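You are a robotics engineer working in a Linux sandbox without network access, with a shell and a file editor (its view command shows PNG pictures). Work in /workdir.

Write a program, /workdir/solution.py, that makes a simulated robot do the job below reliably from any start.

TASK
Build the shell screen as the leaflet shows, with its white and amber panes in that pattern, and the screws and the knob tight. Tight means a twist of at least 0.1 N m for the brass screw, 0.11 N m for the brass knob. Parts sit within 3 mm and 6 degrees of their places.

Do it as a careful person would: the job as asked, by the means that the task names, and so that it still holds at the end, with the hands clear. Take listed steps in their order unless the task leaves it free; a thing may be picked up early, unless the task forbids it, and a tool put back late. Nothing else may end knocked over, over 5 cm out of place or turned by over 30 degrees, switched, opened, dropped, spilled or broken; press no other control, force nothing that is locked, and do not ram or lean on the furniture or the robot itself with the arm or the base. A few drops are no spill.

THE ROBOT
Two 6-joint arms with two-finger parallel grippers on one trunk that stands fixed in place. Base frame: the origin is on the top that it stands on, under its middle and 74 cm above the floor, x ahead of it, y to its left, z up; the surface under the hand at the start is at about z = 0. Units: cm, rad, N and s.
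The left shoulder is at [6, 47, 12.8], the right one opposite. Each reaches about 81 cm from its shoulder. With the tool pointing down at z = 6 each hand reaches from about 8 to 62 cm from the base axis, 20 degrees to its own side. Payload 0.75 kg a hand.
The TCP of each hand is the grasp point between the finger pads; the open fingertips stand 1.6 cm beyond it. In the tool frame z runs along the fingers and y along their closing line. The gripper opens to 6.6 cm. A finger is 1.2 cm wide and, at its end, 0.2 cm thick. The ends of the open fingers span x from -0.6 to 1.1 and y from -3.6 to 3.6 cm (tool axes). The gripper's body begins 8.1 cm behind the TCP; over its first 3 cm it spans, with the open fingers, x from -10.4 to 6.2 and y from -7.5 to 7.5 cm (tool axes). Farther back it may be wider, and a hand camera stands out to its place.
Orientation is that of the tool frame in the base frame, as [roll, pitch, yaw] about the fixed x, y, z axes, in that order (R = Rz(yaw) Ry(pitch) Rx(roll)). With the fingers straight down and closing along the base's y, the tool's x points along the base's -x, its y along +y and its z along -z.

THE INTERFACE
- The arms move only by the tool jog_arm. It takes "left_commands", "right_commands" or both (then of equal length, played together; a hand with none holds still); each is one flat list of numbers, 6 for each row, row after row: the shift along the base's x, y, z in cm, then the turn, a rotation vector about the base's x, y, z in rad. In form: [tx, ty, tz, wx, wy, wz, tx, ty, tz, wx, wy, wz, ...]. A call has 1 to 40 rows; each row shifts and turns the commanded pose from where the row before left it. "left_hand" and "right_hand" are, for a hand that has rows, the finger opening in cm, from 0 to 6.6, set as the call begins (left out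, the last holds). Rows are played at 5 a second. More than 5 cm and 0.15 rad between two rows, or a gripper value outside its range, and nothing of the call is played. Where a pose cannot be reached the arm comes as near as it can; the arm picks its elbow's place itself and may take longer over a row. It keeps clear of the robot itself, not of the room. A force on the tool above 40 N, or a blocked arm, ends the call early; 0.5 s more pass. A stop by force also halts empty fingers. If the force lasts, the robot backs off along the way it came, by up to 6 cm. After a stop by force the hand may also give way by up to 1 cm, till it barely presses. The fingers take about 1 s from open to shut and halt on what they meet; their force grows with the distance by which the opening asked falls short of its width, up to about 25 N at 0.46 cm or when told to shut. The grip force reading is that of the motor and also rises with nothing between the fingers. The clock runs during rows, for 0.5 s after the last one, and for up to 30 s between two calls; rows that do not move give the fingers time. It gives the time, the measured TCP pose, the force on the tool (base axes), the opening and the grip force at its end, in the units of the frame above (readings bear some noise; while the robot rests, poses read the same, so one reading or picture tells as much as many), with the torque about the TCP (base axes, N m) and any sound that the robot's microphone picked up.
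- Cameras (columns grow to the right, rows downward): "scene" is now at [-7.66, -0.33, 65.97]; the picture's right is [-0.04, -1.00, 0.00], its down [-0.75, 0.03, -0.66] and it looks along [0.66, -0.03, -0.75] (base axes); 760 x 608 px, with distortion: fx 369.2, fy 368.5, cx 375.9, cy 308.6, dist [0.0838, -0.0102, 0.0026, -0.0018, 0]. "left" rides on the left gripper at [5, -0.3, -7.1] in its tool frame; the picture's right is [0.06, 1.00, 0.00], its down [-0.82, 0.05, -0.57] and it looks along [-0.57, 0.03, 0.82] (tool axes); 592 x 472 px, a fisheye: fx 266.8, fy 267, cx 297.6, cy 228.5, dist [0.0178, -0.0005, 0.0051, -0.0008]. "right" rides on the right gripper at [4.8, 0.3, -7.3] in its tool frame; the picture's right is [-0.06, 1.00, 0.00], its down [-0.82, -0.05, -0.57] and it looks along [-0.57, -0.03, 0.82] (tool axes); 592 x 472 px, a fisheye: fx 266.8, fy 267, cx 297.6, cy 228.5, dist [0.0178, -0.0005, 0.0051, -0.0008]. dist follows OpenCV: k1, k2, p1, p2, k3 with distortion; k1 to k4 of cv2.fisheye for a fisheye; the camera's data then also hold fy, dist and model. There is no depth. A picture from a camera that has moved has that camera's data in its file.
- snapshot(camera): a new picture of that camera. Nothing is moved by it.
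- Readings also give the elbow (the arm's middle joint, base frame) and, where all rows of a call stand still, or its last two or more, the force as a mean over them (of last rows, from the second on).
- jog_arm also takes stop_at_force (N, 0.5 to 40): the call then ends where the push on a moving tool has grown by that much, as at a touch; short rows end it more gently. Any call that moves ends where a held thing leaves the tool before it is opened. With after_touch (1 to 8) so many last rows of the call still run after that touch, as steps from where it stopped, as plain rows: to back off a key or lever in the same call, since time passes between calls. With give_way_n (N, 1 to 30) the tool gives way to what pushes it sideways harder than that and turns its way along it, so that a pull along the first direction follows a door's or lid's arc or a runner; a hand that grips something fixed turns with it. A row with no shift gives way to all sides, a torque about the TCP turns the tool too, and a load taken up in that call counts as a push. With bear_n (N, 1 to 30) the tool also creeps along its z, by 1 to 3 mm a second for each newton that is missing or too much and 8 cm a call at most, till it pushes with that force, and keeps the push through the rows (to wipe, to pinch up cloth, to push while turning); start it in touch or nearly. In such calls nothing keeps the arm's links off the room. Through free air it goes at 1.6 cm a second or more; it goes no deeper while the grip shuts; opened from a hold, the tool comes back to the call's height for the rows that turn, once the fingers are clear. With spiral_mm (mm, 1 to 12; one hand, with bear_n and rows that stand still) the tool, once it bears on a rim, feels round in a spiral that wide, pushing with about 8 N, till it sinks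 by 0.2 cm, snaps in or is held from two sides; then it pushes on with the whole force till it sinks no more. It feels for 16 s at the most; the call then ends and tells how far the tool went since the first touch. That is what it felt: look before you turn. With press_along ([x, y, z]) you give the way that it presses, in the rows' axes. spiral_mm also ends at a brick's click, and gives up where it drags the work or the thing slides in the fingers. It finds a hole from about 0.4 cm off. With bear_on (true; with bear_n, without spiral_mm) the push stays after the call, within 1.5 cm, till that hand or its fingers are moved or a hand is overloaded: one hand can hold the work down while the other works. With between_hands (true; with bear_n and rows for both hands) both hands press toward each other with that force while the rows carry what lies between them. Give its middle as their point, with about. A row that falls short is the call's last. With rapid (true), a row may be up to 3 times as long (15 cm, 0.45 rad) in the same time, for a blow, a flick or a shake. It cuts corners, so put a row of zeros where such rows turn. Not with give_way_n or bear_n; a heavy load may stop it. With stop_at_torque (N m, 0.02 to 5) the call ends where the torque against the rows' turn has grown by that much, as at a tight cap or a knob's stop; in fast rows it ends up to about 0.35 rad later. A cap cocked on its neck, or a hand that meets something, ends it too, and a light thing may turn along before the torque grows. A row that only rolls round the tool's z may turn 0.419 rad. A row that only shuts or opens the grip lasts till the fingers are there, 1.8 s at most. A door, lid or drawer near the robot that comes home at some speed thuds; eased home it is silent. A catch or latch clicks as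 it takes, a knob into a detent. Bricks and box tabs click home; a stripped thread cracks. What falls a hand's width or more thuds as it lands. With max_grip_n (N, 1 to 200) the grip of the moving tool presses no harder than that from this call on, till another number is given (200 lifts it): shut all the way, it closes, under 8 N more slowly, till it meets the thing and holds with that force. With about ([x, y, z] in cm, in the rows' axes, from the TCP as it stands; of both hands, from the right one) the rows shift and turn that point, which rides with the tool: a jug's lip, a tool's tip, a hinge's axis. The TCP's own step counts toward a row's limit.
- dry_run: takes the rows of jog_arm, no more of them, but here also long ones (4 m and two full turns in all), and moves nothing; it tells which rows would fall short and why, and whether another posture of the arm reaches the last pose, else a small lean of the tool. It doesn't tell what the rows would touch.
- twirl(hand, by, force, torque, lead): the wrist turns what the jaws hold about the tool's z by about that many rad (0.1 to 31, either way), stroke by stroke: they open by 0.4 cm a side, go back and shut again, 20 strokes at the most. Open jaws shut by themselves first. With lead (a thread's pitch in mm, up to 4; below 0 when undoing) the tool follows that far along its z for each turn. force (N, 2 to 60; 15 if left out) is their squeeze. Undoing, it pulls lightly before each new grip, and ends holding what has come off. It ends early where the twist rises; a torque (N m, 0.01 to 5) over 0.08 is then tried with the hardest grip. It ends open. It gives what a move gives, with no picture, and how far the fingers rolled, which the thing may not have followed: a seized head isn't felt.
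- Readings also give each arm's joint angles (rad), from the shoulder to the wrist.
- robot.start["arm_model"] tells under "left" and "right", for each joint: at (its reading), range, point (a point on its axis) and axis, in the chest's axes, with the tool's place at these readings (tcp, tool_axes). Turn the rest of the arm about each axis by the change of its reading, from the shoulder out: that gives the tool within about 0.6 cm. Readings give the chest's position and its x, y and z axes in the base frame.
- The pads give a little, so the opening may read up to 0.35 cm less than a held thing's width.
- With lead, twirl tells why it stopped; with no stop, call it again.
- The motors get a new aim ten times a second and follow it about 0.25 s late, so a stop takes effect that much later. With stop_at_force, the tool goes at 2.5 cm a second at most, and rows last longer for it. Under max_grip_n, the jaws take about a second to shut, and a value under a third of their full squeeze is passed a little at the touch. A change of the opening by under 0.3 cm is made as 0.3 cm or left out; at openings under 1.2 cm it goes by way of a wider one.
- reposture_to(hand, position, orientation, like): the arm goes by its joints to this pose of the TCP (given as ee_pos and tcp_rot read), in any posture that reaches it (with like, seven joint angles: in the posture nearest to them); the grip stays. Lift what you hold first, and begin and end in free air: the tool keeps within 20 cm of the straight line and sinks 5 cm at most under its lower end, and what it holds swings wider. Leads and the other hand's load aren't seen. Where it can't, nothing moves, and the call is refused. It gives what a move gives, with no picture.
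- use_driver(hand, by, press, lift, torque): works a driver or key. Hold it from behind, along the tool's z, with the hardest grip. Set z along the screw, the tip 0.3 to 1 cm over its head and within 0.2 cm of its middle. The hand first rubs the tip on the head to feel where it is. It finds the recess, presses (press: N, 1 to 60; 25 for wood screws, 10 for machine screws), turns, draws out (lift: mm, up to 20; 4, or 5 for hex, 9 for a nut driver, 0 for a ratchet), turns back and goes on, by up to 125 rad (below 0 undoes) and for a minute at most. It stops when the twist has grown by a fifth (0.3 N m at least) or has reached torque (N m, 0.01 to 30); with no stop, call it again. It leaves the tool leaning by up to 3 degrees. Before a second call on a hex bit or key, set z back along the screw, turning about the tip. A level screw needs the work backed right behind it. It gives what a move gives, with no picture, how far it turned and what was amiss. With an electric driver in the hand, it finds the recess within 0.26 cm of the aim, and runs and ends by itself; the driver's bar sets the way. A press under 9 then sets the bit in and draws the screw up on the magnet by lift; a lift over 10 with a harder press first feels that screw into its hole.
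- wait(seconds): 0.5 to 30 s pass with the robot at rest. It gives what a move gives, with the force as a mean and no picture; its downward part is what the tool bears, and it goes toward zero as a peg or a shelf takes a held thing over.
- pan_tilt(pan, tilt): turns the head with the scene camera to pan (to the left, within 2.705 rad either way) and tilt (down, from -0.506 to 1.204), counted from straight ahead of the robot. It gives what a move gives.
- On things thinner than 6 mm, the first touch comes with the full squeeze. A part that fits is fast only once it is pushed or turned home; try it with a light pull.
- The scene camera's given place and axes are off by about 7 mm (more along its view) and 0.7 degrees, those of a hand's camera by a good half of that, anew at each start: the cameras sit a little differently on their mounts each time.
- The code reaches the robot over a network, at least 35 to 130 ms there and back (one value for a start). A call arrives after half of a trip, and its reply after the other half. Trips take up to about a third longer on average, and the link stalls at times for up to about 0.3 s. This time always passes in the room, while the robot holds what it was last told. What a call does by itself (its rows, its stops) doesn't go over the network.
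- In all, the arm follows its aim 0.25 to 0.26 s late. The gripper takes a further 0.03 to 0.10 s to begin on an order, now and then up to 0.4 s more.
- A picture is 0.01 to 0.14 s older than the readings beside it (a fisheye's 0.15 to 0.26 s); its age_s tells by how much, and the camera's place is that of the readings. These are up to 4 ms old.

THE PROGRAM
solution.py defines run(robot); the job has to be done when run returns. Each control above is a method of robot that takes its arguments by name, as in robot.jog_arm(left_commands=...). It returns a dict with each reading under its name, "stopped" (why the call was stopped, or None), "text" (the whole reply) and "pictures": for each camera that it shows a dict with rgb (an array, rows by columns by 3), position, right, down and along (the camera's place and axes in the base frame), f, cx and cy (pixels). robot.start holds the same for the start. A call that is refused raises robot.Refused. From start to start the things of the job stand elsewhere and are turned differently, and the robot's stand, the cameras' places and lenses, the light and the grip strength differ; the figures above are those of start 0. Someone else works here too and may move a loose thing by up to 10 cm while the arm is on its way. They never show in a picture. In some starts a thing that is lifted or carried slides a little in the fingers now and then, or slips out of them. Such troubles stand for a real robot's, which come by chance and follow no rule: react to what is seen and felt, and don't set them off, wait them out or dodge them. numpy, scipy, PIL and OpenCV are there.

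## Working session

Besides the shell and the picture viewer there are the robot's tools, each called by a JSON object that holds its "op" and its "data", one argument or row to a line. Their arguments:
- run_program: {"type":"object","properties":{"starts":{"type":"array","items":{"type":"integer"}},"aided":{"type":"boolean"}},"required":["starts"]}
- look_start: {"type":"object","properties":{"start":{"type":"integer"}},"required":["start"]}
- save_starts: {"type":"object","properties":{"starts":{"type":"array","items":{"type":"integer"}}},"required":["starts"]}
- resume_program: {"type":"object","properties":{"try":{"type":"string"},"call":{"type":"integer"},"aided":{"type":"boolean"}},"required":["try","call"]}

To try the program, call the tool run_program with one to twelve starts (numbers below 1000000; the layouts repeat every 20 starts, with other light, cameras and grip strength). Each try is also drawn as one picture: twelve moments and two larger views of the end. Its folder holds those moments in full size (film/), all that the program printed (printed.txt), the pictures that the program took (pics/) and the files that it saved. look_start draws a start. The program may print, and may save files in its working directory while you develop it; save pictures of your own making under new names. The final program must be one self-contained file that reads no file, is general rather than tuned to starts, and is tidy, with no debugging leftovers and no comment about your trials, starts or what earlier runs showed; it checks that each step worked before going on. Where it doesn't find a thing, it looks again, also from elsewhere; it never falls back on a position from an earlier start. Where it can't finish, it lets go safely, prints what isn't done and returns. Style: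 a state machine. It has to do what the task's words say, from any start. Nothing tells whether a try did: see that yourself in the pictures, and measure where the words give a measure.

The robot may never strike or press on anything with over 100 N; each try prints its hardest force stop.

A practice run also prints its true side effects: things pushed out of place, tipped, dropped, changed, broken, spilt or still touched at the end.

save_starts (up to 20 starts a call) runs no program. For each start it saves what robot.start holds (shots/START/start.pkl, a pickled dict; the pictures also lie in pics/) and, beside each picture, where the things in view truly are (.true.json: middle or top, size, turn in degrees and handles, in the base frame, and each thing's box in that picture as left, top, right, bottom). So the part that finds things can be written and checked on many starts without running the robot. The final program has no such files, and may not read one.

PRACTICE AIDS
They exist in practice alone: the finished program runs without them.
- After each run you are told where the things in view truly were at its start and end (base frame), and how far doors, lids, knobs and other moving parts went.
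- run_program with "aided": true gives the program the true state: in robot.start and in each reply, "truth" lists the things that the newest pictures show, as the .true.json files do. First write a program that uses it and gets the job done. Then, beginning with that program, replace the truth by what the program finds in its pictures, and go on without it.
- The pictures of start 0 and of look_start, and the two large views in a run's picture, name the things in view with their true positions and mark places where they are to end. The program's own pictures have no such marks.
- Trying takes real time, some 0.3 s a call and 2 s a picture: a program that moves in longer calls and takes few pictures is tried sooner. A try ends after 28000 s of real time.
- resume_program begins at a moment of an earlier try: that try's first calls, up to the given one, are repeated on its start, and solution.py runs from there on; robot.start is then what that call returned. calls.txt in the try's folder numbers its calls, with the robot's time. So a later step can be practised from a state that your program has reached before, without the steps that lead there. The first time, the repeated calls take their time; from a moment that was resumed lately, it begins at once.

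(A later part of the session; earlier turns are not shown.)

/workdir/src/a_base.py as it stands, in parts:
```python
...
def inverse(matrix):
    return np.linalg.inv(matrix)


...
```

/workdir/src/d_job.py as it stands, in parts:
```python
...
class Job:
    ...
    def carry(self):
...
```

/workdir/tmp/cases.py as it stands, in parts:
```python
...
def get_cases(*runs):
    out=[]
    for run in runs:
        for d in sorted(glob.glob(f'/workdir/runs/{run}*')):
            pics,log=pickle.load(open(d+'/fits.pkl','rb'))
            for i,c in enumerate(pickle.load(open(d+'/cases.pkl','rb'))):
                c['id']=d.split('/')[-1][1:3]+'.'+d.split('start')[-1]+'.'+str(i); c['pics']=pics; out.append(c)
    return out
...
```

```bash
cd /workdir; sed -n 480,950p src/d_job.py
```

```text
    def clear_lean(self):
        """The slightest lean at which the hand reaches the part and stays clear of the screen, if there is one."""
        half = self.opening(2) / 2
        for sideways, forwards in LEANS:
            lift = abs(sideways) * half + abs(forwards) * 0.5
            lean = FINGER_END @ twist([0, 0, -lift, sideways, -forwards, 0]) @ inverse(FINGER_END)
            tool = self.facing(self.place) @ self.kind.grip @ lean
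            x, y, z = carry(inverse(tool) @ self.world.frame, self.screen.points).T
            body = (z < -7.5) & (x > -11) & (x < 6.8) & (np.abs(y) < half + 4.8)
            fingers = (np.abs(x) < 1.7 - 0.3 * z) & (np.abs(y) < half + 1.2 - 0.45 * z) & (z < FINGERTIP) & (z > -8)
            if abs(sideways) * half < 0.6 and not (body | fingers).any() and self.arm.chain.reaches(tool):
                return lean
        return None

    def close_in(self, place):
        """Looks at a place from high up and from near, with the hand on that side of the frame.

        Tells whether the part lies there. The frame makes way if it has to.
        """
        side = "left" if (inverse(self.world.frame) @ place)[1, 3] > 0 else "right"
        self.kind = self.kind._replace(side=side)
        self.withdraw(self.helper)
        above_it = pose(*place[:2, 3], 0, self.arm.bearing(place)) @ hand(-3, 0, CLEAR_HEIGHT)
        self.travel(self.arm, self.arm.leaning(above_it), width=WIDE_OPEN)
        self.place = place
        for shift, rise in ((0.8, 0.8), (0.3, 0.4)):
            found, lie = self.best_lie(self.arm.look(), self.place, shift, rise)
            if found.score < self.least_score():
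                return False
            if lie is SCREWDRIVER and side == "left":
                lie = DRIVER_BY_SHAFT
            self.kind = lie._replace(side=side, stand=Stand(lie.stand.footprint))
            self.place, self.stands = found.pose, []
            if lie.toppled or self.clear_lean() is None:
                self.berth(self.helper.side)
            if (lean := self.clear_lean()) is None:
                return False
            self.lean = lean
            self.travel(self.arm, self.over_place(6), width=self.opening(3))
        return True

    def search(self):
        """Looks all over the table for a part that has fallen or been moved."""
        self.stage, footprint = State.FIND, LIES[self.kind.name][0].stand.footprint
        for arm in self.arms.values():
            for each in self.arms.values():
                self.withdraw(each)
            for view, _ in self.surveys(arm, [(12, 20), (28, 20), (22, 36)]):
                self.hide_frame(view)
                fits = [self.best_lie(view, place, 0.5, 0.3)[0]
                        for place in scan(view, footprint, TRAY_FLOOR / 2, (-2, 48, -56, 56), 6)]
                for found in sorted(fits, key=lambda each: -each.score)[:3]:
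                    if found.score > 0.4 and self.close_in(found.pose):
                        return State.GRASP
        return State.SWEEP

    def sweep(self):
        """Strokes along both sides of the frame's base with shut fingers, to push off what has fallen on it."""
        for arm, other in itertools.permutations(self.arms.values()):
            self.berth(other.side)
            self.withdraw(other)
            slanting = twist([0, 0, 0, -0.7 * arm.sign, 0, 0]) @ DOWNWARD @ inverse(FINGER_END)
            for y, z in ((5.3, 2.2), (3, BASE_TOP + 0.35), (1.5, BASE_TOP + 0.35)):
                start, end = (pose(x, y * arm.sign, z) @ slanting for x in (-13, 14))
                self.travel(arm, self.world.frame @ raised(start, 5), 12, width=0)
                self.world.loosen_frame(0.2, 0.02)
                self.sight_frame(arm)
                arm.move(self.world.frame @ start, self.world.frame @ end, step=1, touching=True)
                arm.move(pose(0, 4 * arm.sign, 7) @ arm.tool)
            self.withdraw(arm)
        raise Trouble(f"no {self.kind.name} is to be found")

    def slip_doubt(self):
        """How the held part may have shifted in the fingers, as a covariance in its own axes."""
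        to_part = adjoint(inverse(self.held) @ pose(z=1))
        lengthwise = 0.03 if self.step.kind is BRASS_SCREW and not self.kind.toppled else 0.1
        angles = (0.02, 0.03, 0.03) if self.step.kind is SCREWDRIVER else (0.015, 0.03, 0.01)
        return to_part @ spread(0.12, 0.03, lengthwise, *angles) @ to_part.T

    def trace_held(self, views, guesses, doubt):
        """Fits the held part in views, each of which refines the last. Gives its pose and the scores."""
        scores = []
        for view in views:
            found = best_fit(view, Shape(self.kind.pieces), guesses, doubt, [(self.screen, self.world.frame)])
            scores.append(found.score)
            if found.score > SEEN:
                guesses = [found.pose]
                doubt = self.slip_doubt() if self.step.kind is SCREWDRIVER else found.covariance + VIEW_MISMATCH
        return guesses[0], scores

    def find_held(self, *views):
        """Finds the part in the fingers. Unless all views agree, it may have slid down or turned.

        The screwdriver's handle is not quite round, so its shaft in the first view has the last word.
        A screw that is held by its shank is hidden by the fingers.
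        """
        if self.step.kind is BRASS_SCREW and self.kind.toppled:
            return
        tool, doubt, driver = self.arm.tool, self.slip_doubt(), self.step.kind is SCREWDRIVER
        place, scores = self.trace_held(views, [tool @ self.held], doubt)
        if min(scores) < 0.55:
            swings = [swung(self.held, swing) for swing in np.arange(-0.2, 1.9, 0.2) if driver]
            rival, rival_scores = self.trace_held(views[::-1], tool @ [self.held, *swings], 12 * doubt)
            if sum(rival_scores) > sum(scores) + 0.25 * (len(views) - 1) or max(scores) < SEEN:
                place, scores = rival, rival_scores
        if max(scores) < SEEN:
            raise Trouble(f"the {self.kind.name} is not as it was in the fingers")
        if driver:
            found = fit(views[0], Shape(SHAFT, DRIVER), place, doubt / 2, [(self.screen, self.world.frame)])
            place = found.pose if found.score > 0.5 else place
        self.held = inverse(tool) @ place

    def grasp(self):
        """Takes the part from above. For a toppled one the fingertips go down to the floor.

        Every other attempt opens the fingers less, as a neighbour may lie close.
        """
        arm, kind = self.arm, self.kind
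        arm.move(self.over_place(3), width=self.opening(2 - self.setbacks % 2))
        if not self.sight_place(0.2, 0.08):
            raise Trouble(f"the {kind.name} is gone")
        goal = self.over_place()
        arm.move(raised(goal, 0.8), step=1)
        arm.move(goal, step=0.6)
        arm.settle(goal, sideways=0.1, upward=0.15)
        if kind.toppled:
            arm.touch_down()
        miss = untwist(inverse(self.facing(self.place) @ kind.grip @ FINGER_END) @ arm.tool @ FINGER_END)
        arm.grip(0, LIGHT_GRIP if kind.thickness > 5 else FULL_GRIP)
        if not grips(arm, kind):
            raise Trouble(f"the fingers missed the {kind.name}")
        tool = kind.grip @ FINGER_END @ twist(miss * [1, 0, 1, 0, 1, 0]) @ inverse(FINGER_END)
        self.held = inverse(tool) @ kind.lying
        self.stage = State.CARRY
        if self.step.kind is SCREWDRIVER:
            self.stage = State.STOW if self.step.seat is None else State.STAND_UP
            self.driver_home = self.place if self.driver_home is None else self.driver_home
        if kind.toppled:
            self.stage = State.HAND_OVER
        arm.move(raised(arm.tool, 4), step=1)
        self.find_held(arm.look())
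        return self.stage if kind is self.step.kind else State.PARK

    def hand_over(self):
        """The other hand takes a toppled part by its top. The two hands meet in a V, high over the frame."""
        giver, taker, kind = self.arm, self.helper, self.step.kind
        grip = hand(0, 0, HANDLE_MIDDLE + 0.3) if kind is SCREWDRIVER else kind.grip
        giving, taking = inverse(self.held), grip
        up, across = -giving[:3, 2] - taking[:3, 2], taking[:3, 2] - giving[:3, 2]
        turn = Rotation.align_vectors([(0, 0, 1), (0, giver.sign, 0)], [up, across])[0]
        meeting = twist([*MEETING, *turn.as_rotvec()]) @ pose(*-giving[:3, 3])
        grip = max(turns(2) @ grip, key=lambda each: -(meeting @ each)[:2, 0] @ (1, giver.sign))
        self.withdraw(taker)
        self.travel(giver, meeting @ giving, MEETING[2])
        self.find_held(giver.look())
        part = giver.tool @ self.held
        taker.move(part @ grip @ pose(z=-8), part @ grip @ pose(z=-3), width=min(kind.thickness + 2, WIDE_OPEN))
        view = taker.look()
        giver.hide_fingers(view)
        to_part = adjoint(pose(*grip[:3, 3]))
        found = fit(view, Shape(kind.pieces), part, to_part @ spread(0.35, 0.35, 0.25, 0.02, 0.02, 0.02) @ to_part.T)
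        part = found.pose if found.score > 0.5 else part
        taker.move(part @ grip @ pose(z=-0.8), step=1)
        taker.move(part @ grip, step=0.6)
        taker.settle(part @ grip, sideways=0.1, upward=0.15)
        miss = untwist(inverse(part @ grip) @ taker.tool)
        taker.grip(0)
        taken = grips(taker, kind)
        leaving = giver if taken else taker
        if taken:
            self.kind = kind._replace(side=taker.side)
            self.stage = State.STOW if self.step.seat is None else State.CARRY
            self.held = inverse(grip @ twist(miss * [1, 0, 1, 0, 1, 0]))
            self.place, self.lean = pose(14, 22 * taker.sign), np.eye(4)
        leaving.grip(min(leaving.width + 2, WIDE_OPEN))
        leaving.move(leaving.tool @ pose(z=-5), step=1)
        self.withdraw(leaving)
        if not taken:
            raise Trouble(f"the {taker.side} hand missed the {kind.name}")
        taker.move(pose(y=14 * taker.sign) @ taker.tool)
        self.withdraw(taker)
        self.find_held(taker.look())
        return State.PARK

    # ----- Fitting a part

    def over_seat(self, height, shift=(0, 0)):
        """The hand's pose that has the part's foot at a height over its seat. Round parts go straight down."""
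        place, foot = self.seat @ pose(*shift, height - self.step.seat[2, 3]), self.held[:3, 3]
        return self.arm.leaning(place @ (DOWNWARD @ pose(*-foot) if self.kind.twist else inverse(self.held)), foot)

    def foot(self):
        """The height of the held part's foot."""
        return (self.arm.tool @ self.held)[2, 3] - self.world.frame[2, 3]

    def watch(self, height, aside=0):
        """Puts the idle hand where it sees the screen from the side, about the seat and this height."""
        sign, along = self.helper.sign, np.clip(self.step.seat[0, 3], -BAY, BAY) + aside
        height = max(13, height + (10 if self.kind.twist else 6))
        goal = self.world.frame @ hand(along, 16 * sign, height, -sign * np.pi / 2, 0.65)
        if np.linalg.norm(gap(goal, self.helper.tool)[:3]) > 1:
            self.helper.move(goal, width=WIDE_OPEN)

    def sight_both(self):
        """Finds the screen and the held part in the views of both hands."""
        self.world.loosen_frame(0.05, 0.004)
        views = {arm: arm.look() for arm in (self.arm, self.helper)}
        seen = False
        for arm, view in views.items():
            view.camera = arm.tool @ arm.mount
            self.arm.hide_fingers(view)
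            part = (Shape(self.kind.pieces), self.arm.tool @ self.held)
            seen |= self.world.sight_frame(view, self.screen, arm, [part])
        if not seen:
            raise Trouble("the frame is not where it was")
        views[self.arm].camera = self.arm.tool @ self.arm.mount
        self.find_held(*views.values())

    def carry(self):
        arm, kind = self.arm, self.kind
        self.watch(kind.entry)
        hover = self.over_seat(kind.entry + 1.6)
        if self.step.kind is GROOVED_POST:
            self.travel(arm, self.over_seat(kind.entry + 1.6, (0, 8 * arm.sign)), hover[2, 3])
            arm.move(hover)
        else:
            self.travel(arm, hover, hover[2, 3] + 0.8)
        self.sight_both()
        return State.TIGHTEN if self.step.kind is SCREWDRIVER else State.INSERT

    def aim(self, shift):
        """Lines the held part up just over its seat."""
        arm, entry = self.arm, self.kind.entry
        hover = self.over_seat(entry + 0.5, shift)
        if np.linalg.norm(gap(hover, arm.tool)[3:]) > 0.012 or self.foot() > entry + 1:
            arm.move(hover, step=0.6)
        for last in (False, True):
            foot = self.held[:3, 3]
            arm.line_up(foot, carry(self.over_seat(entry, shift), foot), 0.5)
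            if not last:
                self.sight_both()

    def let_go(self, stage):
        """Opens the fingers. Without the part in them, the step goes on from this stage."""
        self.held, self.stage = None, stage
        self.arm.grip(self.opening(1.5))

    def insert(self):
        arm, kind, seat = self.arm, self.kind, self.step.seat[2, 3]
        for shift in AIM_SHIFTS:
            self.aim(shift)
            arm.dip(self.foot() - kind.entry + 0.7)
            self.sight_both()
            if self.foot() < kind.entry - 0.3:
                lowest = seat + 0.1 if kind.twist else max(seat - 0.6, LOWEST_IN_BAY - self.held[2, 3])
                arm.move(self.over_seat(lowest), step=0.4 if kind.twist else 0.8, touching=True)
                if self.foot() < max(seat + 0.95, lowest + 0.6):
                    break
            arm.dip(self.foot() - kind.entry - 0.5)
        else:
            raise Trouble(f"the {kind.name} would not go in")
        if kind.twist:
            return self.reach_stage(State.FASTEN)
        self.let_go(State.CHECK)
        arm.move(raised(arm.tool, max(3, 21 - arm.tool[2, 3])), step=1.5)
        return State.CHECK

    def fasten(self):
        """Runs a screw or the knob down with the fingers, stroke by stroke, until the twist rises.

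        The hand bears down on the knob, so that the frame does not turn along.
        """
        arm, kind = self.arm, self.step.kind
        self.withdraw(self.helper)
        if self.held is not None:
            arm.roll(ROLL_RANGE, 0.2)
            self.let_go(State.FASTEN)
        else:
            self.travel(arm, arm.leaning(self.seat @ kind.grip @ pose(z=-2)), width=kind.thickness + 1.5)
        for stroke in range(12):
            arm.roll(-ROLL_RANGE, 0.4)
            self.world.loosen_frame(0.1, 0.008)
            self.sight_frame(arm)
            seat = pose(*self.seat[:3, 3], heading(arm.tool @ DOWNWARD))
            grip = arm.leaning(raised(seat @ kind.grip, 0.2 + max(0, 0.35 - 0.09 * stroke)), (0, 0, FINGERTIP))
            arm.settle(grip, (0, 0, FINGERTIP), upward=0.1)
            arm.grip(0)
            if not grips(arm, kind):
                raise Trouble(f"the fingers missed the {kind.name}")
            if kind is BRASS_KNOB:
                arm.dip(0.6)
            tight = all(arm.roll(ROLL_RANGE, pace, stop_at_torque=kind.twist) for pace in (0.2, 0.1))
            self.let_go(State.CHECK if tight else State.FASTEN)
            if kind is BRASS_KNOB:
                arm.dip(-0.4)
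            if tight:
                break
        else:
            if kind is BRASS_KNOB:
                raise Trouble("the knob does not get tight")
        arm.move(arm.leaning(raised(arm.tool, 3)), step=1.5)
        return State.CHECK

    def inspect(self, aside):
        """Fits the part in its seat: a round one from above, others from the side."""
        kind, eye = self.kind, self.arm if self.kind.twist else self.helper
        if kind.twist:
            self.travel(eye, eye.leaning(self.seat @ pose(yaw=aside) @ kind.grip @ pose(z=-3.5)))
        else:
            self.withdraw(self.arm)
            self.watch(max(corners[:, 2].max() for corners, _ in moved(kind.pieces, self.step.seat)), 4 * aside)
        self.world.loosen_frame(0.1, 0.008)
        view = self.sight_frame(eye)
        return fit(view, Shape(kind.pieces), self.seat, spread(0.1, 0.05, 0.4, 0.01, 0.02, 0.01),
                   [(self.screen, self.world.frame)])

    def check(self):
        """Makes sure, from up to three sides, that the part is in its seat and all the way down."""
        kind, seen = self.kind, False
        for found in map(self.inspect, (0, 1, -1)):
            if found.score > (0.38 if kind.twist else 0.53):
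                seen = True
                if gap(found.pose, self.seat)[2] < 0.3:
                    break
        else:
            self.stage = (State.FASTEN if kind.twist else State.CHECK) if seen else State.FIND
            raise Trouble(f"the {kind.name} is not {'quite home' if seen else 'in its seat'}")
        self.withdraw(self.arm)
        helper = self.helper
        self.count_step()
        if self.done == len(LEAFLET):
            return State.FINISH
        if self.arm is helper:
            self.withdraw(helper)
        return State.PARK

    # ----- The screwdriver

    def on_tip(self, spot, yaw, tilt, swing):
        """The hand's pose that has the screwdriver's tip on a spot, at this angle to the fingers."""
        turned = hand(yaw=yaw, tilt=tilt)
        return pose(*(spot - (turned @ swung(self.held, swing))[:3, 3])) @ turned

    def stand_up(self):
        """Sets the screwdriver on its tip and swings the hand up in stages, so that it pivots in a light grip.

        It leans the way it is to pivot, so that the push on its tip helps. Meanwhile the hand goes sideways
        until it is over the tip, and a little more, as the push bends the arm the other way.
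        """
        arm, spot = self.arm, np.r_[self.driver_home[:2, 3] + (0, 7), TRAY_FLOOR]
        yaw = arm.bearing(self.driver_home) + 1.65
        self.travel(arm, hand(*spot[:2], 14, yaw), 14)
        self.find_held(arm.look())
        for _ in range(8):
            swing = swing_of(self.held)
            if (abs(swing) < 0.035 and slant_of(self.held) < 0.06) or swing > STEEPEST_TILT + 0.12:
                break
            stages = [(min(each + np.clip(4 * swing, -PIVOT_LEAN, PIVOT_LEAN), STEEPEST_TILT), each)
                      for each in np.linspace(swing, max(swing - 0.45, 0.2 * swing), 9)]
            arm.move(*(self.on_tip(spot + [0, 0, height], yaw, *stages[0]) for height in (2, 1)))
            arm.grip(0, LIGHT_GRIP)
            way = [self.on_tip(spot - [0, 0, PRESS], yaw, *stage) @ pose(y=sideways)
                   for stage, sideways in zip(stages, np.linspace(0, self.held[1, 3] + PRESS / 2, 9))]
            arm.follow([*(raised(way[0], height) for height in (1, 0.6, 0.3, 0, 0)), *way], touching=True)
            arm.grip(0)
            arm.move(raised(arm.tool, 2), step=1)
            self.held = swung(self.held, stages[-1][1])
            self.find_held(arm.look())
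        if slant_of(self.held) > 0.08:
            self.lay_driver_down()
            raise Trouble("the screwdriver has to be taken anew")
        return self.reach_stage(State.CARRY)

    def drive(self):
        """Presses the screwdriver down and turns it. Tells whether the screw stopped it."""
        self.arm.dip(self.foot() - self.kind.entry + 1)
        return self.arm.roll(ROLL_RANGE, 0.12, self.held[:3, 3], stop_at_torque=self.kind.twist)

    def tighten(self):
        for shift in AIM_SHIFTS:
            self.aim(shift)
            if abs(swing_of(self.held)) > 0.09 or slant_of(self.held) > 0.125:
                self.stage = State.STAND_UP
                raise Trouble("the screwdriver has tilted in the fingers")
            tight = self.drive() and self.drive()
            self.arm.dip(-1)
            self.world.loosen_frame(0.25, 0.025)
            if tight:
                break
        else:
            raise Trouble("the screw does not get tight")
        self.count_step()
        return self.reach_stage(State.STOW if self.step.seat is None else State.CARRY)

    def lay_driver_down(self):
        """Sets the screwdriver's tip where it lay and lowers the handle, which pivots in a light grip."""
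        arm, home = self.arm, self.facing(self.driver_home)
        spot, yaw = np.r_[carry(home, (HANDLE_MIDDLE, 0, 0))[:2], TRAY_FLOOR], heading(home) + np.pi
        way = [self.on_tip(spot - [0, 0, 0.1], yaw, min(0, swing / 2 - PIVOT_LEAN), swing)
               for swing in np.linspace(min(swing_of(self.held), STEEPEST_TILT), STEEPEST_TILT, 26)]
        way = [raised(each, max(0, TRAY_FLOOR + FINGERTIP + 0.35 - each[2, 3])) for each in way]
        self.travel(arm, raised(way[0], 3), RAIL_TOP + 9.5)
        arm.move(raised(way[0], 0.9), step=1)
        arm.grip(0, LIGHT_GRIP)
        arm.move(way[0], step=0.4, touching=True)
        arm.follow(way, touching=True)
        self.let_go(State.FIND)
        arm.move(raised(arm.tool, 6), step=1)

    def stow(self):
        self.lay_driver_down()
        self.place, self.stands = self.driver_home, []
        seen, off = self.sight_place(0.8, 0.2), gap(self.place, self.driver_home)
        if self.setbacks == 0 and not (seen and np.hypot(*off[:2]) < 3.5 and abs(off[5]) < 0.4):
            raise Trouble("the screwdriver is not in its place")
        self.withdraw(self.arm)
        self.count_step()
        return State.PARK

    # ----- Setbacks and the end

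    def lose_part(self):
        """The fingers are empty. A part that slipped out right over its seat may have gone in."""
        foot, kind = self.arm.tool @ self.held, self.step.kind
        over_seat = kind is not SCREWDRIVER and np.hypot(*gap(foot, self.seat)[:2]) < 1
        self.held, self.kind, self.stage = None, kind, State.CHECK if over_seat else State.SEARCH

    def free_hands(self):
        """Withdraws both hands. Only a part that is carried and still there stays in the fingers."""
        if self.held is not None:
            self.arm.grip(0)
            if not grips(self.arm, self.kind):
                self.lose_part()
            elif self.stage is State.FASTEN:
                self.held = None
        for arm in self.arms.values():
            if arm is not self.arm or self.held is None:
                arm.grip(min(arm.width + 1.5, WIDE_OPEN))
        for arm in (self.helper, self.arm):
            arm.bend_elbow()
            self.withdraw(arm)

    def recover(self):
        self.free_hands()
        if self.stage is State.CALIBRATE:
            return State.CALIBRATE
        if self.stage is State.FIND:
            self.kind = self.step.kind
        self.find_frame()
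        return State.PARK

    def give_up(self):
        """Puts a held part back where it came from."""
        self.free_hands()
        if self.held is not None and self.step.kind is SCREWDRIVER and not self.kind.toppled:
            self.lay_driver_down()
        elif self.held is not None:
            goal = self.facing(self.place) @ self.kind.lying @ inverse(self.held)
            self.travel(self.arm, raised(goal, 3), self.kind.entry + 2.4 + self.held[2, 3])
            self.arm.move(raised(goal, 0.2), step=0.6, touching=True)
            self.let_go(State.FIND)
        return State.FINISH

    def finish(self):
        for arm in self.arms.values():
            self.withdraw(arm)
        return State.DONE


def run(robot):
    Job(robot).run()
```

```bash
cd /workdir; cat tmp/cases.py; cat src/x13.py; cat tmp/refit.py | head -60; cat src/dev.py; cat build.py; nproc
```

```text
exec(open('/workdir/tmp/refit.py').read())
def get_cases(*runs):
    out=[]
    for run in runs:
        for d in sorted(glob.glob(f'/workdir/runs/{run}*')):
            pics,log=pickle.load(open(d+'/fits.pkl','rb'))
            for i,c in enumerate(pickle.load(open(d+'/cases.pkl','rb'))):
                c['id']=d.split('/')[-1][1:3]+'.'+d.split('start')[-1]+'.'+str(i); c['pics']=pics; out.append(c)
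    return out
def views_of(c): return [mkview(c['pics'],e) for e in c['views']]
def screen_of(c):
    built=[piece for step in LEAFLET[:c['built']] if step.kind is not SCREWDRIVER for piece in moved(step.kind.pieces,step.seat)]
    return Shape(FRAME+[p for p in built if p[1]==WOOD],[p for p in built if p[1]!=WOOD])
def label(im,t): cv2.putText(im,t,(3,14),0,.45,(0,255,255),1); return im
if __name__=='__main__' and sys.argv[0].endswith('cases.py'):
    ims=[]
    for c in get_cases(*sys.argv[1:]):
        v=views_of(c)[2]; t=c['truth']
        half=90 if c['step'] in (0,1,11) else 45
        im=draw(v,[],v.project(np.array(t['centre'])),half,4,mask=False)
        ims.append(label(cv2.resize(im,(230,230),interpolation=cv2.INTER_AREA),f"{c['id']} z{t['centre'][2]} t{t['tilt']}"))
    save(ims,7)

# data collection: deliberate drops, pictures of the outcome
_CASES = []
def _things(name):
    key = {'post': 'post', 'screw': 'brass screw', 'screwdriver': 'screwdriver'}.get(name, name)
    return [t for t in _TRUTH.get('t', []) if key in t['name'] and 'rack' not in t['name'] and 'holder' not in t['name'] and 'block' not in t['name']]
def _drops(job, steps, rng):
    built = job.done
    for step in steps:
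        job.done = step; job.kind = job.step.kind; job.setbacks = 0; job.held = None
        try:
            for a in job.arms.values(): job.withdraw(a)
            job.find_frame()
            job.berth(job.arm.side)
            for a in job.arms.values(): job.withdraw(a)
            before = job.world.overview(); old = [t['centre'] for t in _things(job.kind.name)]
            if job.find() is not State.GRASP: print('CASE none', step); continue
            job.grasp()
            arm, kind = job.arm, job.kind
            start = arm.tool
            if kind is SCREWDRIVER: hover = hand(*job.seat[:2, 3], 26.5, heading(start @ DOWNWARD))
            else: hover = job.over_seat(kind.entry + 1.6)
            top = raised(start, max(0, hover[2, 3] + 0.8 - start[2, 3]))
            u = rng.random()
            if u < 0.2: how = 'stand'; arm.move(nudged(start, np.r_[rng.normal(0, .25, 2), rng.uniform(-1, 2), 0, 0, 0]))
            elif u < 0.35: how = 'rise'; arm.move(arm.leaning(raised(start, rng.uniform(.2, 1) * (top[2, 3] - start[2, 3]))))
            else:
                f = rng.uniform(0.1, 0.8) if u < 0.5 else rng.uniform(0.8, 1)
                how = 'way %.2f' % f
                end = job.over_seat(kind.entry + 1.6, (0, 8 * arm.sign * (1 - f) * 3)) if kind is GROOVED_POST else hover
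                way = list(arm._glide(arm.leaning(top), raised(end, 0.8 * (kind is not GROOVED_POST)), 0.5))
                goal = way[-1] if kind is GROOVED_POST and u >= 0.5 else min(way, key=lambda w: abs(np.linalg.norm(gap(w, way[0])[:2]) - f * np.linalg.norm(gap(way[-1], way[0])[:2])))
                if kind is GROOVED_POST: job.travel(arm, job.over_seat(kind.entry + 1.6, (0, 8 * arm.sign)), hover[2, 3]) if u >= 0.5 else None; arm.move(goal)
                else: arm.move(arm.leaning(top), goal)
            arm.grip(min(6.6, kind.thickness + 1.5)); job.held = None
            for a in job.arms.values(): job.withdraw(a)
            after = job.world.overview()
            new = _things(kind.name)
            t = max(new, key=lambda t: min([np.linalg.norm(np.subtract(t['centre'], o)) for o in old] or [9]), default=None)
            if t is None or (old and min(np.linalg.norm(np.subtract(t['centre'], o)) for o in old) < 0.15 and len(new) < len(old)):
                print('CASE lost', step, how); continue
            job.world.loosen_frame(0.3, 0.02); job.world.sight_frame(after, job.screen)
            place = pose(*(np.array(t['centre'][:2]) + rng.normal(0, 1, 2)))
            arm = job.arms['left' if (inverse(job.world.frame) @ place)[1, 3] > 0 else 'right']
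            views = []
            for y in (-6, 6):
                job.travel(arm, arm.leaning(pose(*place[:2, 3], 0, arm.bearing(place)) @ hand(-4, y, CLEAR_HEIGHT)), width=WIDE_OPEN)
                views.append(arm.look())
                t = min(_things(kind.name) + [t], key=lambda e: np.linalg.norm(np.subtract(e['centre'], t['centre'])))
            _CASES.append(dict(step=step, built=built, how=how, truth=t, frame=job.world.frame.copy(), side=arm.side, old=job.place,
                               views=[dict(n=v.n, camera=v.camera.copy(), hidden=np.packbits(v.hidden)) for v in (before, after, *views)]))
            print('CASE', len(_CASES) - 1, step, kind.name, how, t['centre'], t['yaw'], t['tilt'])
        except (Trouble, job.robot.Refused) as e:
            print('CASE trouble', step, e)
            job.held = None
            try: job.free_hands()
            except Exception: pass
        _pk.dump(_CASES, open('cases.pkl', 'wb'))
def _park(job):
    rng = np.random.default_rng(int(abs(job.world.frame[0, 3]) * 1e4) + _SEED)
    _drops(job, [s for s in _STEPS if s >= job.done], rng)
    return State.DONE
Job.park = _park
_SEED = 0
_STEPS = [0, 1, 2, 3, 4, 8, 9, 10, 11, 5, 6, 7, 12, 13, 17, 14]
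"""offline refit helpers"""
import sys,pickle,glob,cv2,numpy as np
sys.path.insert(0,'/workdir')
src='\n'.join(open('/workdir/src/'+f).read() for f in ['a_base.py','b_vision.py','c_arm.py','d_job.py'])
exec(src,globals())
np.set_printoptions(precision=2,suppress=True,linewidth=200)
def D(d): return f"[{d[0]:.2f} {d[1]:.2f} {d[2]:.2f}|{np.degrees(d[3]):.1f} {np.degrees(d[4]):.1f} {np.degrees(d[5]):.1f}]"
def load(run):
    return pickle.load(open(glob.glob(f'/workdir/runs/{run}*/fits.pkl')[0],'rb'))
def mkview(pics,e,hidden=True):
    q=dict(pics[e['n']]); q['rgb']=cv2.imdecode(q['rgb'],1)
    v=View(q,e['camera'])
    if hidden: v.hidden=np.unpackbits(e['hidden'])[:v.hidden.size].reshape(v.hidden.shape)
    return v
def others(e): return [(Shape(a,b),p) for a,b,p in e['others']]
def draw(v,sets,centre,half=40,z=6,g=1.3,mask=True):
    im=np.clip(v.rgb,0,255); im=(255*(im/255)**(1/g))
    if mask: im=im*np.where(v.hidden[...,None],[1,.7,.7],1)+v.hidden[...,None]*np.array([40,0,0])
    im=np.clip(im,0,255).astype(np.uint8)
    x0,y0=np.round(centre).astype(int)-half
    im=cv2.warpAffine(im,np.array([[z,0,-(x0-.5)*z-.5],[0,z,-(y0-.5)*z-.5]],float),(2*half*z,2*half*z),flags=cv2.INTER_CUBIC)
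    for pts,c in sets:
        for x,y in ((pts-[x0,y0]+.5)*z-.5).round().astype(int): cv2.circle(im,(int(x),int(y)),1,c,-1)
    return np.ascontiguousarray(im[::-1,::-1] if v.fisheye else im)
def save(ims,c=3):
    H=max(i.shape[0] for i in ims);W=max(i.shape[1] for i in ims);c=min(c,len(ims))
    M=np.zeros((H*((len(ims)+c-1)//c),W*c,3),np.uint8)
    for i,im in enumerate(ims): M[i//c*H:i//c*H+im.shape[0],i%c*W:i%c*W+im.shape[1]]=im
    cv2.imwrite('/workdir/tmp/a.png',M[...,::-1])


# ============================ DEV ONLY ============================
import pickle as _pk, time as _time, traceback as _tb, base64 as _b64, zlib as _zl
np.set_printoptions(precision=2, suppress=True, linewidth=200)
_LAST = []; _LOG = []; _TRUTH = {}; _N = [0]; _FITS = []; _T0 = _time.time()
def P(m):
    e = Rotation.from_matrix(m[:3, :3]).as_euler('xyz', degrees=True)
    return f"({m[0,3]:.2f},{m[1,3]:.2f},{m[2,3]:.2f}|{e[0]:.1f},{e[1]:.1f},{e[2]:.1f})"
def H(m): return P(m @ DOWNWARD)
def D(d): return f"[{d[0]:.2f} {d[1]:.2f} {d[2]:.2f}|{np.degrees(d[3]):.1f} {np.degrees(d[4]):.1f} {np.degrees(d[5]):.1f}]"
class _Spy:
    def __init__(s, robot): s._r = robot; s.start = robot.start; s.Refused = robot.Refused; s.last = robot.start
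    def __getattr__(s, name):
        f = getattr(s._r, name)
        def call(**kw):
            r = f(**kw); _N[0] += 1
            if name != 'snapshot' and name != 'dry_run':
                s.last = r
                extra = [l for l in r['text'].split('\n') if not l.startswith(('left', 'right', 'time_s', 'chest', 'head pan'))]
                extra = [l for l in extra if not l.startswith('stops so far') and l != r['stopped']]
                if extra or r['stopped']: print('   #%d' % _N[0], name, 'STOP' if r['stopped'] else '', (r['stopped'] or '')[:110], ' / '.join(extra)[:300])
            if r.get('truth'): _TRUTH['t'] = r['truth']
            return r
        return call
_fit0, _align0, _view0, _follow0 = fit, align_edges, View.__init__, Arm.follow
_Rec = namedtuple('_Rec', 'n picture marks camera')
def _vinit(s, picture, camera):
    _view0(s, picture, camera); s.n = _N[0]; s.marks = []; _FITS.append(_Rec(s.n, dict(picture, rgb=cv2.imencode('.png', picture['rgb'])[1]), s.marks, camera))
View.__init__ = _vinit
def align_edges(view, edges, place, guess, covariance):
    f = _align0(view, edges, place, guess, covariance)
    view.marks.append((None, view.project(carry(f.pose, edges.points)).astype(np.float32), f.score)); _LAST.append((f, view.marks[-1]))
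    return f
def fit(view, shape, guess, covariance, others=()):
    _LAST.clear(); f = _fit0(view, shape, guess, covariance, others)
    drop = [id(m) for g, m in _LAST if g is not f]; view.marks[:] = [m for m in view.marks if id(m) not in drop]
    name = next((k for k, v in globals().items() if v is shape.pieces or (isinstance(v, Stand) and v.shape is shape)), None) or getattr(shape, 'name', len(shape.pieces))
    if view.fisheye or _VERB: print(f'   #{view.n} fit {name} score {f.score:.2f} at {P(f.pose)} moved {D(untwist(inverse(guess) @ f.pose))} sd {D(np.sqrt(np.diag(f.covariance)))}')
    _LOG.append(dict(n=view.n, camera=view.camera.copy(), hidden=np.packbits(view.hidden), name=name, shape=(shape.pieces, getattr(shape, 'cover', ())), guess=guess, cov=covariance, others=[(s.pieces, getattr(s, 'cover', ()), p) for s, p in others], pose=f.pose, score=f.score))
    return f
_shape0 = Shape.__init__
def _sinit(s, pieces, cover=()): _shape0(s, pieces, cover); s.cover = cover
Shape.__init__ = _sinit
_VERB = 0
def _follow(s, path, **kw):
    try: _follow0(s, path, **kw)
    finally:
        r = s.robot.last
        print(f"   #{_N[0]} {s.side} -> {H(path[-1])} err {D(gap(s.tool, path[-1]))} F {r[s.side + '_ft_force']} w {s.width} {'T' if kw.get('touching') else ''}")
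Arm.follow = _follow
def _tr(name):
    return [(t['centre'], t['yaw'], t['tilt']) for t in _TRUTH.get('t', []) if name in t['name']]
def _tz(arm):
    r = arm.robot.last
    return -Rotation.from_euler('xyz', r[arm.side + '_tcp_rot']).as_matrix()[:, 2] @ r[arm.side + '_torque']
def _after(cls, name, show):
    f = getattr(cls, name)
    def g(s, *a, **kw):
        n = _N[0]; r = f(s, *a, **kw); print(f'   #{_N[0]} {name}', show(s, a, kw, r, _N[0] - n)); return r
    setattr(cls, name, g)
def _foot(j):
    m = inverse(j.seat) @ j.arm.tool @ j.held
    return f"foot {m[0,3]:.2f} {m[1,3]:.2f} {j.foot() - j.kind.entry:.2f} rot {np.degrees(untwist(m)[3:])} held {j.held[:3, 3]} {_tr(j.kind.name.replace('screwdriver', 'screw')) if j.kind.twist else ''}"
_after(Job, 'sight_both', lambda j, a, kw, r, n: _foot(j))
_after(Job, 'aim', lambda j, a, kw, r, n: f'{np.array(a[0])} calls {n} ' + _foot(j))
_after(Job, "find_held", lambda j, a, kw, r, n: f"held {P(DOWNWARD @ j.held)} " + (str(_tr("driver")) if j.kind is SCREWDRIVER else ""))
_after(Job, 'choose_berths', lambda j, a, kw, r, n: {k: P(v) for k, v in j.berths.items()})
_after(Job, 'drive', lambda j, a, kw, r, n: f'{r} ' + _foot(j))
_after(Arm, 'dip', lambda s, a, kw, r, n: f"{a[0]:.2f} {H(s.tool)} F {s.robot.last[s.side + '_ft_force']}")
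_after(Arm, 'grip', lambda s, a, kw, r, n: f"{a} w {s.width} force {s.robot.last[s.side + '_grip_force']}")
_after(Arm, 'roll', lambda s, a, kw, r, n: f"{a[:2]} {kw} -> {r} at {s.joints[ROLL]:.2f} Tz {_tz(s):.3f} {H(s.tool)} w {s.width} {_tr('screw') + _tr('knob') if a[0] < 0 else ''}")
_ff0 = Arm.fit_fingers
def _ff(s, c):
    try: return _ff0(s, c)
    finally: print('   fingers', s.side, 'score %.2f' % _FITS[-1].marks[-1][2], D(untwist(inverse(s.given_mount) @ s.mount)))
Arm.fit_fingers = _ff
def _dump():
    pics = {}
    for v in _FITS:
        pics[v.n] = dict(v.picture, marks=v.marks, camera=v.camera)
    _pk.dump((pics, _LOG), open('fits.pkl', 'wb'))
    print('calls', _N[0], 'real', round(_time.time() - _T0))
#!/usr/bin/env python3
"""build.py [-u UNTIL] [-r RUN CALL] [-x extra.py] [-f]"""
import argparse,pickle,base64,zlib,glob
p=argparse.ArgumentParser();p.add_argument('-u',type=int,default=99);p.add_argument('-r',nargs=2);p.add_argument('-x');p.add_argument('-f',action='store_true');a=p.parse_args()
rd=lambda f:open('/workdir/src/'+f).read()
s='\n\n'.join(rd(f).rstrip('\n')+'\n' for f in ['a_base.py','b_vision.py','c_arm.py','d_job.py'])
if not a.f:
    res=None
    if a.r:
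        st=pickle.load(open(glob.glob(f'/workdir/runs/{a.r[0]}*/states.pkl')[0],'rb')); n,b=st[int(a.r[1])]
        res=(int(a.r[1]),n,base64.b64encode(zlib.compress(b)).decode()); print('resume at',n)
    s+=rd('dev.py')+f'_UNTIL = {a.u}\n_RESUME = {res!r}\n'+rd('x2.py')+(rd(a.x) if a.x else '')
open('/workdir/solution.py','w').write(s); compile(s,'solution.py','exec')
2
```

```bash
cd /workdir; cat src/x2.py; cat src/x9.py; cat tmp/x9b.py | tail -8; cat > tmp/lst.py <<'E'
exec(open('/workdir/tmp/cases.py').read())
for c in get_cases(*sys.argv[1:]):
    t=c['truth']; print(c['id'],c['step'],c['how'],t['name'],t['centre'],t['yaw'],t['tilt'],'fr',carry(inverse(c['frame']),np.array(t['centre'])).round(1))
print(t)
E
python3 tmp/lst.py 052; python3 tmp/cases.py 052
```

```text
def _pool(name): return [next(s.kind for s in LEAFLET if s.kind.name == name), *LIES[name], DRIVER_BY_SHAFT]
def _state(job):
    for a in job.arms.values(): a.robot = None
    r = job.robot; job.robot = job.world.robot = None
    cls = (Job, Arm, Calibration, Kinematics, Shape)
    def enc(o):
        if isinstance(o, cls): return ('obj', type(o).__name__, {k: enc(v) for k, v in vars(o).items() if not (type(o) is Calibration and k == 'arms')})
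        if isinstance(o, Kind):
            pool = _pool(o.name)
            return ('kind', o.name, next(i for i, k in enumerate(pool) if k.grip is o.grip), o.side, [k.stand is o.stand for k in pool].count(True) == 0, o is job.step.kind)
        if isinstance(o, dict): return {k: enc(v) for k, v in o.items()}
        if type(o) in (list, tuple): return type(o)(enc(v) for v in o)
        if isinstance(o, Enum): return ('enum', o.name)
        return o
    b = _pk.dumps(enc(job))
    job.robot = job.world.robot = r
    for a in job.arms.values(): a.robot = r
    return b
def _restore(b, robot):
    def dec(o):
        if type(o) is tuple and o and isinstance(o[0], str) and o[0] == 'obj':
            x = object.__new__(globals()[o[1]]); x.__dict__.update({k: dec(v) for k, v in o[2].items()}); return x
        if type(o) is tuple and o and isinstance(o[0], str) and o[0] == 'enum': return State[o[1]]
        if type(o) is tuple and o and isinstance(o[0], str) and o[0] == 'kind':
            k = _pool(o[1])[o[2]]
            return k if o[5] else k._replace(side=o[3], stand=Stand(k.stand.footprint) if o[4] else k.stand)
        if isinstance(o, dict): return {k: dec(v) for k, v in o.items()}
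        if type(o) in (list, tuple): return type(o)(dec(v) for v in o)
        return o
    job = dec(_pk.loads(b)); job.robot = job.world.robot = robot; job.world.arms = job.arms
    for a in job.arms.values(): a.robot = robot
    if not hasattr(job, 'kind'): job.kind, job.lean = job.step.kind, np.eye(4)
    return job
_STATES = {}
def _wrap_state(name):
    f = getattr(Job, name)
    def g(job):
        if job.done >= _UNTIL: return State.DONE
        _STATES[_N[0]] = (name, _state(job))
        print(f'== #{_N[0]} t={job.robot.last["time_s"]:.0f} {name.upper()} step {job.done} {LEAFLET[min(job.done, len(LEAFLET) - 1)].kind.name} frame {P(job.world.frame)}')
        return f(job)
    setattr(Job, name, g)
for _s in State:
    if hasattr(Job, _s.name.lower()): _wrap_state(_s.name.lower())
def run(robot):
    robot = _Spy(robot)
    try:
        if _RESUME:
            _N[0], name, b = _RESUME
            job = _restore(_zl.decompress(_b64.b64decode(b)), robot)
            _after_resume(job)
            job.run(State[name.upper()])
        else: Job(robot).run()
    except Exception: _tb.print_exc(file=__import__('sys').stdout)
    _pk.dump(_STATES, open('states.pkl', 'wb'))
    _dump()
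def _after_resume(job): pass
# dev: drop parts on purpose. plan: list of (step index, x, y, foot height, sideways roll)
_PLANS = {}
_real_carry = Job.carry
def _plan(job): return _PLANS.get(tuple(job.robot.start['left_ee_pos']), [])
def _drop(job, x, y, height, roll, yaw=0.0):
    arm = job.arm
    foot = job.held[:3, 3]
    goal = pose(x, y, height, yaw) @ twist([0, 0, 0, roll, 0, 0]) @ DOWNWARD @ pose(*-foot)
    job.travel(arm, goal, max(job.kind.entry + 2.4 + foot[2], 21))
    arm.grip(job.opening(2.5))
    arm.move(raised(arm.tool, 3))
    job.robot.snapshot(camera='scene')
    print('   DROPPED', job.kind.name, [(t['centre'], t['yaw'], t['tilt']) for t in _TRUTH.get('t', []) if job.kind.name.split()[-1] in t['name'] and job.kind.name.split()[0] in t['name']])
    raise Trouble('dev drop')
def _carry(job):
    plan = _plan(job)
    if plan and plan[0][0] == job.done:
        _drop(job, *plan.pop(0)[1:])
    if _FAKE.get(tuple(job.robot.start['left_ee_pos'])):
        arm = job.arm
        job.travel(arm, hand(2 + 3 * job.done, 26 * arm.sign, 0.6 + job.held[2, 3]), 22)
        job.let_go(State.FIND); job.withdraw(arm)
        job.done += 1; job.kind = job.step.kind; job.setbacks = 0
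        return State.PARK if job.done < len(LEAFLET) else State.FINISH
    return _real_carry(job)
Job.carry = _carry
_FAKE = {}
_after(Job, 'best_lie', lambda j, a, kw, r, n: f"{[l is r[1] for l in LIES[j.kind.name]]} {r[0].score:.2f} {P(r[0].pose)}")
_after(Job, 'clear_lean', lambda j, a, kw, r, n: None if r is None else D(untwist(r)))
_run9 = run
def run(robot):
    global _UNTIL
    key = tuple(robot.start['left_ee_pos'])
    if key in _FAKE: LEAFLET[:] = [LEAFLET[i] for i in _FAKE[key]]
    _UNTIL = _STOP.get(key, _UNTIL)
    _run9(robot)
_STOP = {}
_P = [(14, 16, -20, 5, 0.2)]
def _plan(job): return _P
def _after_resume(job): job.setbacks = 0
    if key in _FAKE: LEAFLET[:] = [LEAFLET[i] for i in _FAKE[key]]
    _UNTIL = _STOP.get(key, _UNTIL)
    _run9(robot)
_STOP = {}
_FAKE[(33.73, 10.97, 23.17)] = [2, 3, 4]
_PLANS[(33.73, 10.97, 23.17)] = [(0, 13, 22, 10, 0.15), (1, 20, 14, 12, -0.15, 0.5), (2, 27, 22, 9, 0.15, 0.3)]
_FAKE[(33.05, 12.77, 23.2)] = [12, 17, 5, 11]
_PLANS[(33.05, 12.77, 23.2)] = [(0, 14, -18, 8, 0.3), (1, 12, -22, 9, 0.9, 0.5), (2, 14, -20, 8, 1.0, 0.4), (3, 18, -17, 9, 0.7, 0.1)]
52.15.0 0 way 0.90 grooved post [19.8, 4.1, 10.9] 15.0 0 fr [-2.7  1.9 10.9]
52.15.1 1 way 0.78 grooved post [27.5, 10.9, 7.9] -10.0 0 fr [6.4 6.5 7.9]
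52.15.2 2 way 0.76 white pane [17.3, 8.9, 0.6] 15.0 81 fr [-3.9  7.2  0.6]
52.15.3 3 stand amber pane [35.4, 29.8, 4.1] -102.0 44 fr [19.  22.7  4.1]
52.15.4 4 rise white pane [30.8, 29.6, 4.4] -101.0 39 fr [14.5 23.7  4.4]
52.15.5 8 stand amber pane [41.1, 28.6, 3.4] -102.0 0 fr [24.2 20.1  3.4]
52.15.6 9 stand white pane [25.2, 36.5, 1.9] -102.0 90 fr [10.9 31.8  1.9]
52.15.7 11 stand top rail [33.1, -25.3, 1.9] -2.0 0 fr [ 15.9 -18.9   1.9]
52.15.8 5 way 0.90 cross bar [18.5, -4.4, 3.8] -153.0 0 fr [-3.8 -2.8  3.8]
52.15.9 6 way 0.81 cross bar [13.9, -15.7, 0.8] 10.0 0 fr [ -5.2 -14.9   0.8]
52.15.10 7 way 0.15 cross bar [25.0, -29.8, 1.2] -99.0 0 fr [  9.4 -25.5   1.2]
52.15.11 12 stand brass screw [41.9, -38.5, 1.6] -116.0 74 fr [ 28.  -29.2   1.6]
52.15.12 13 way 0.63 brass screw [36.6, -19.1, 1.0] -116.0 0 fr [ 17.6 -12.    1. ]
52.15.13 17 rise brass knob [42.1, -32.7, 1.8] -88.0 0 fr [ 26.6 -23.6   1.8]
52.19.0 0 way 0.47 grooved post [20.0, 18.5, 8.3] -45.0 0 fr [ 1.  15.5  8.3]
52.19.1 1 way 0.17 grooved post [41.3, 22.2, 1.9] 83.0 84 fr [22.5 13.8  1.9]
52.19.2 2 stand white pane [29.7, 31.5, 4.1] -100.0 18 fr [13.6 25.7  4.1]
52.19.3 3 stand amber pane [33.6, 30.1, 4.2] -105.0 68 fr [17.  23.4  4.2]
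52.19.4 4 stand white pane [24.6, 25.7, 4.4] 80.0 152 fr [ 7.2 21.4  4.4]
52.19.5 8 way 0.88 amber pane [19.0, 10.9, 3.0] 22.0 178 fr [-1.9  8.4  3. ]
52.19.6 9 way 0.55 white pane [20.2, 15.7, 1.3] 142.0 75 fr [ 0.4 12.8  1.3]
52.19.7 11 way 0.84 top rail [24.5, -6.2, 4.5] -14.0 0 fr [ 2.1 -3.   4.5]
52.19.8 5 way 0.97 cross bar [21.3, -2.0, 3.8] -9.0 180 fr [-2.2  0.1  3.8]
52.19.9 6 way 0.49 cross bar [25.6, -18.3, 0.6] -159.0 90 fr [  6.7 -14.3   0.6]
52.19.10 12 way 0.99 brass screw [12.8, 1.0, 17.8] -120.0 10 fr [-11.2   0.5  17.8]
52.19.11 13 way 0.94 brass screw [33.2, -8.5, 5.1] 159.0 79 fr [11.1 -2.7  5.1]
52.19.12 17 stand brass knob [42.2, -33.0, 1.8] -93.0 0 fr [ 26.8 -23.5   1.8]
{'name': 'brass knob', 'centre': [42.2, -33.0, 1.8], 'size': [2.6, 2.6, 2.8], 'yaw': -93.0, 'tilt': 0, 'foot_top_z': [0.4, 3.2]}
```

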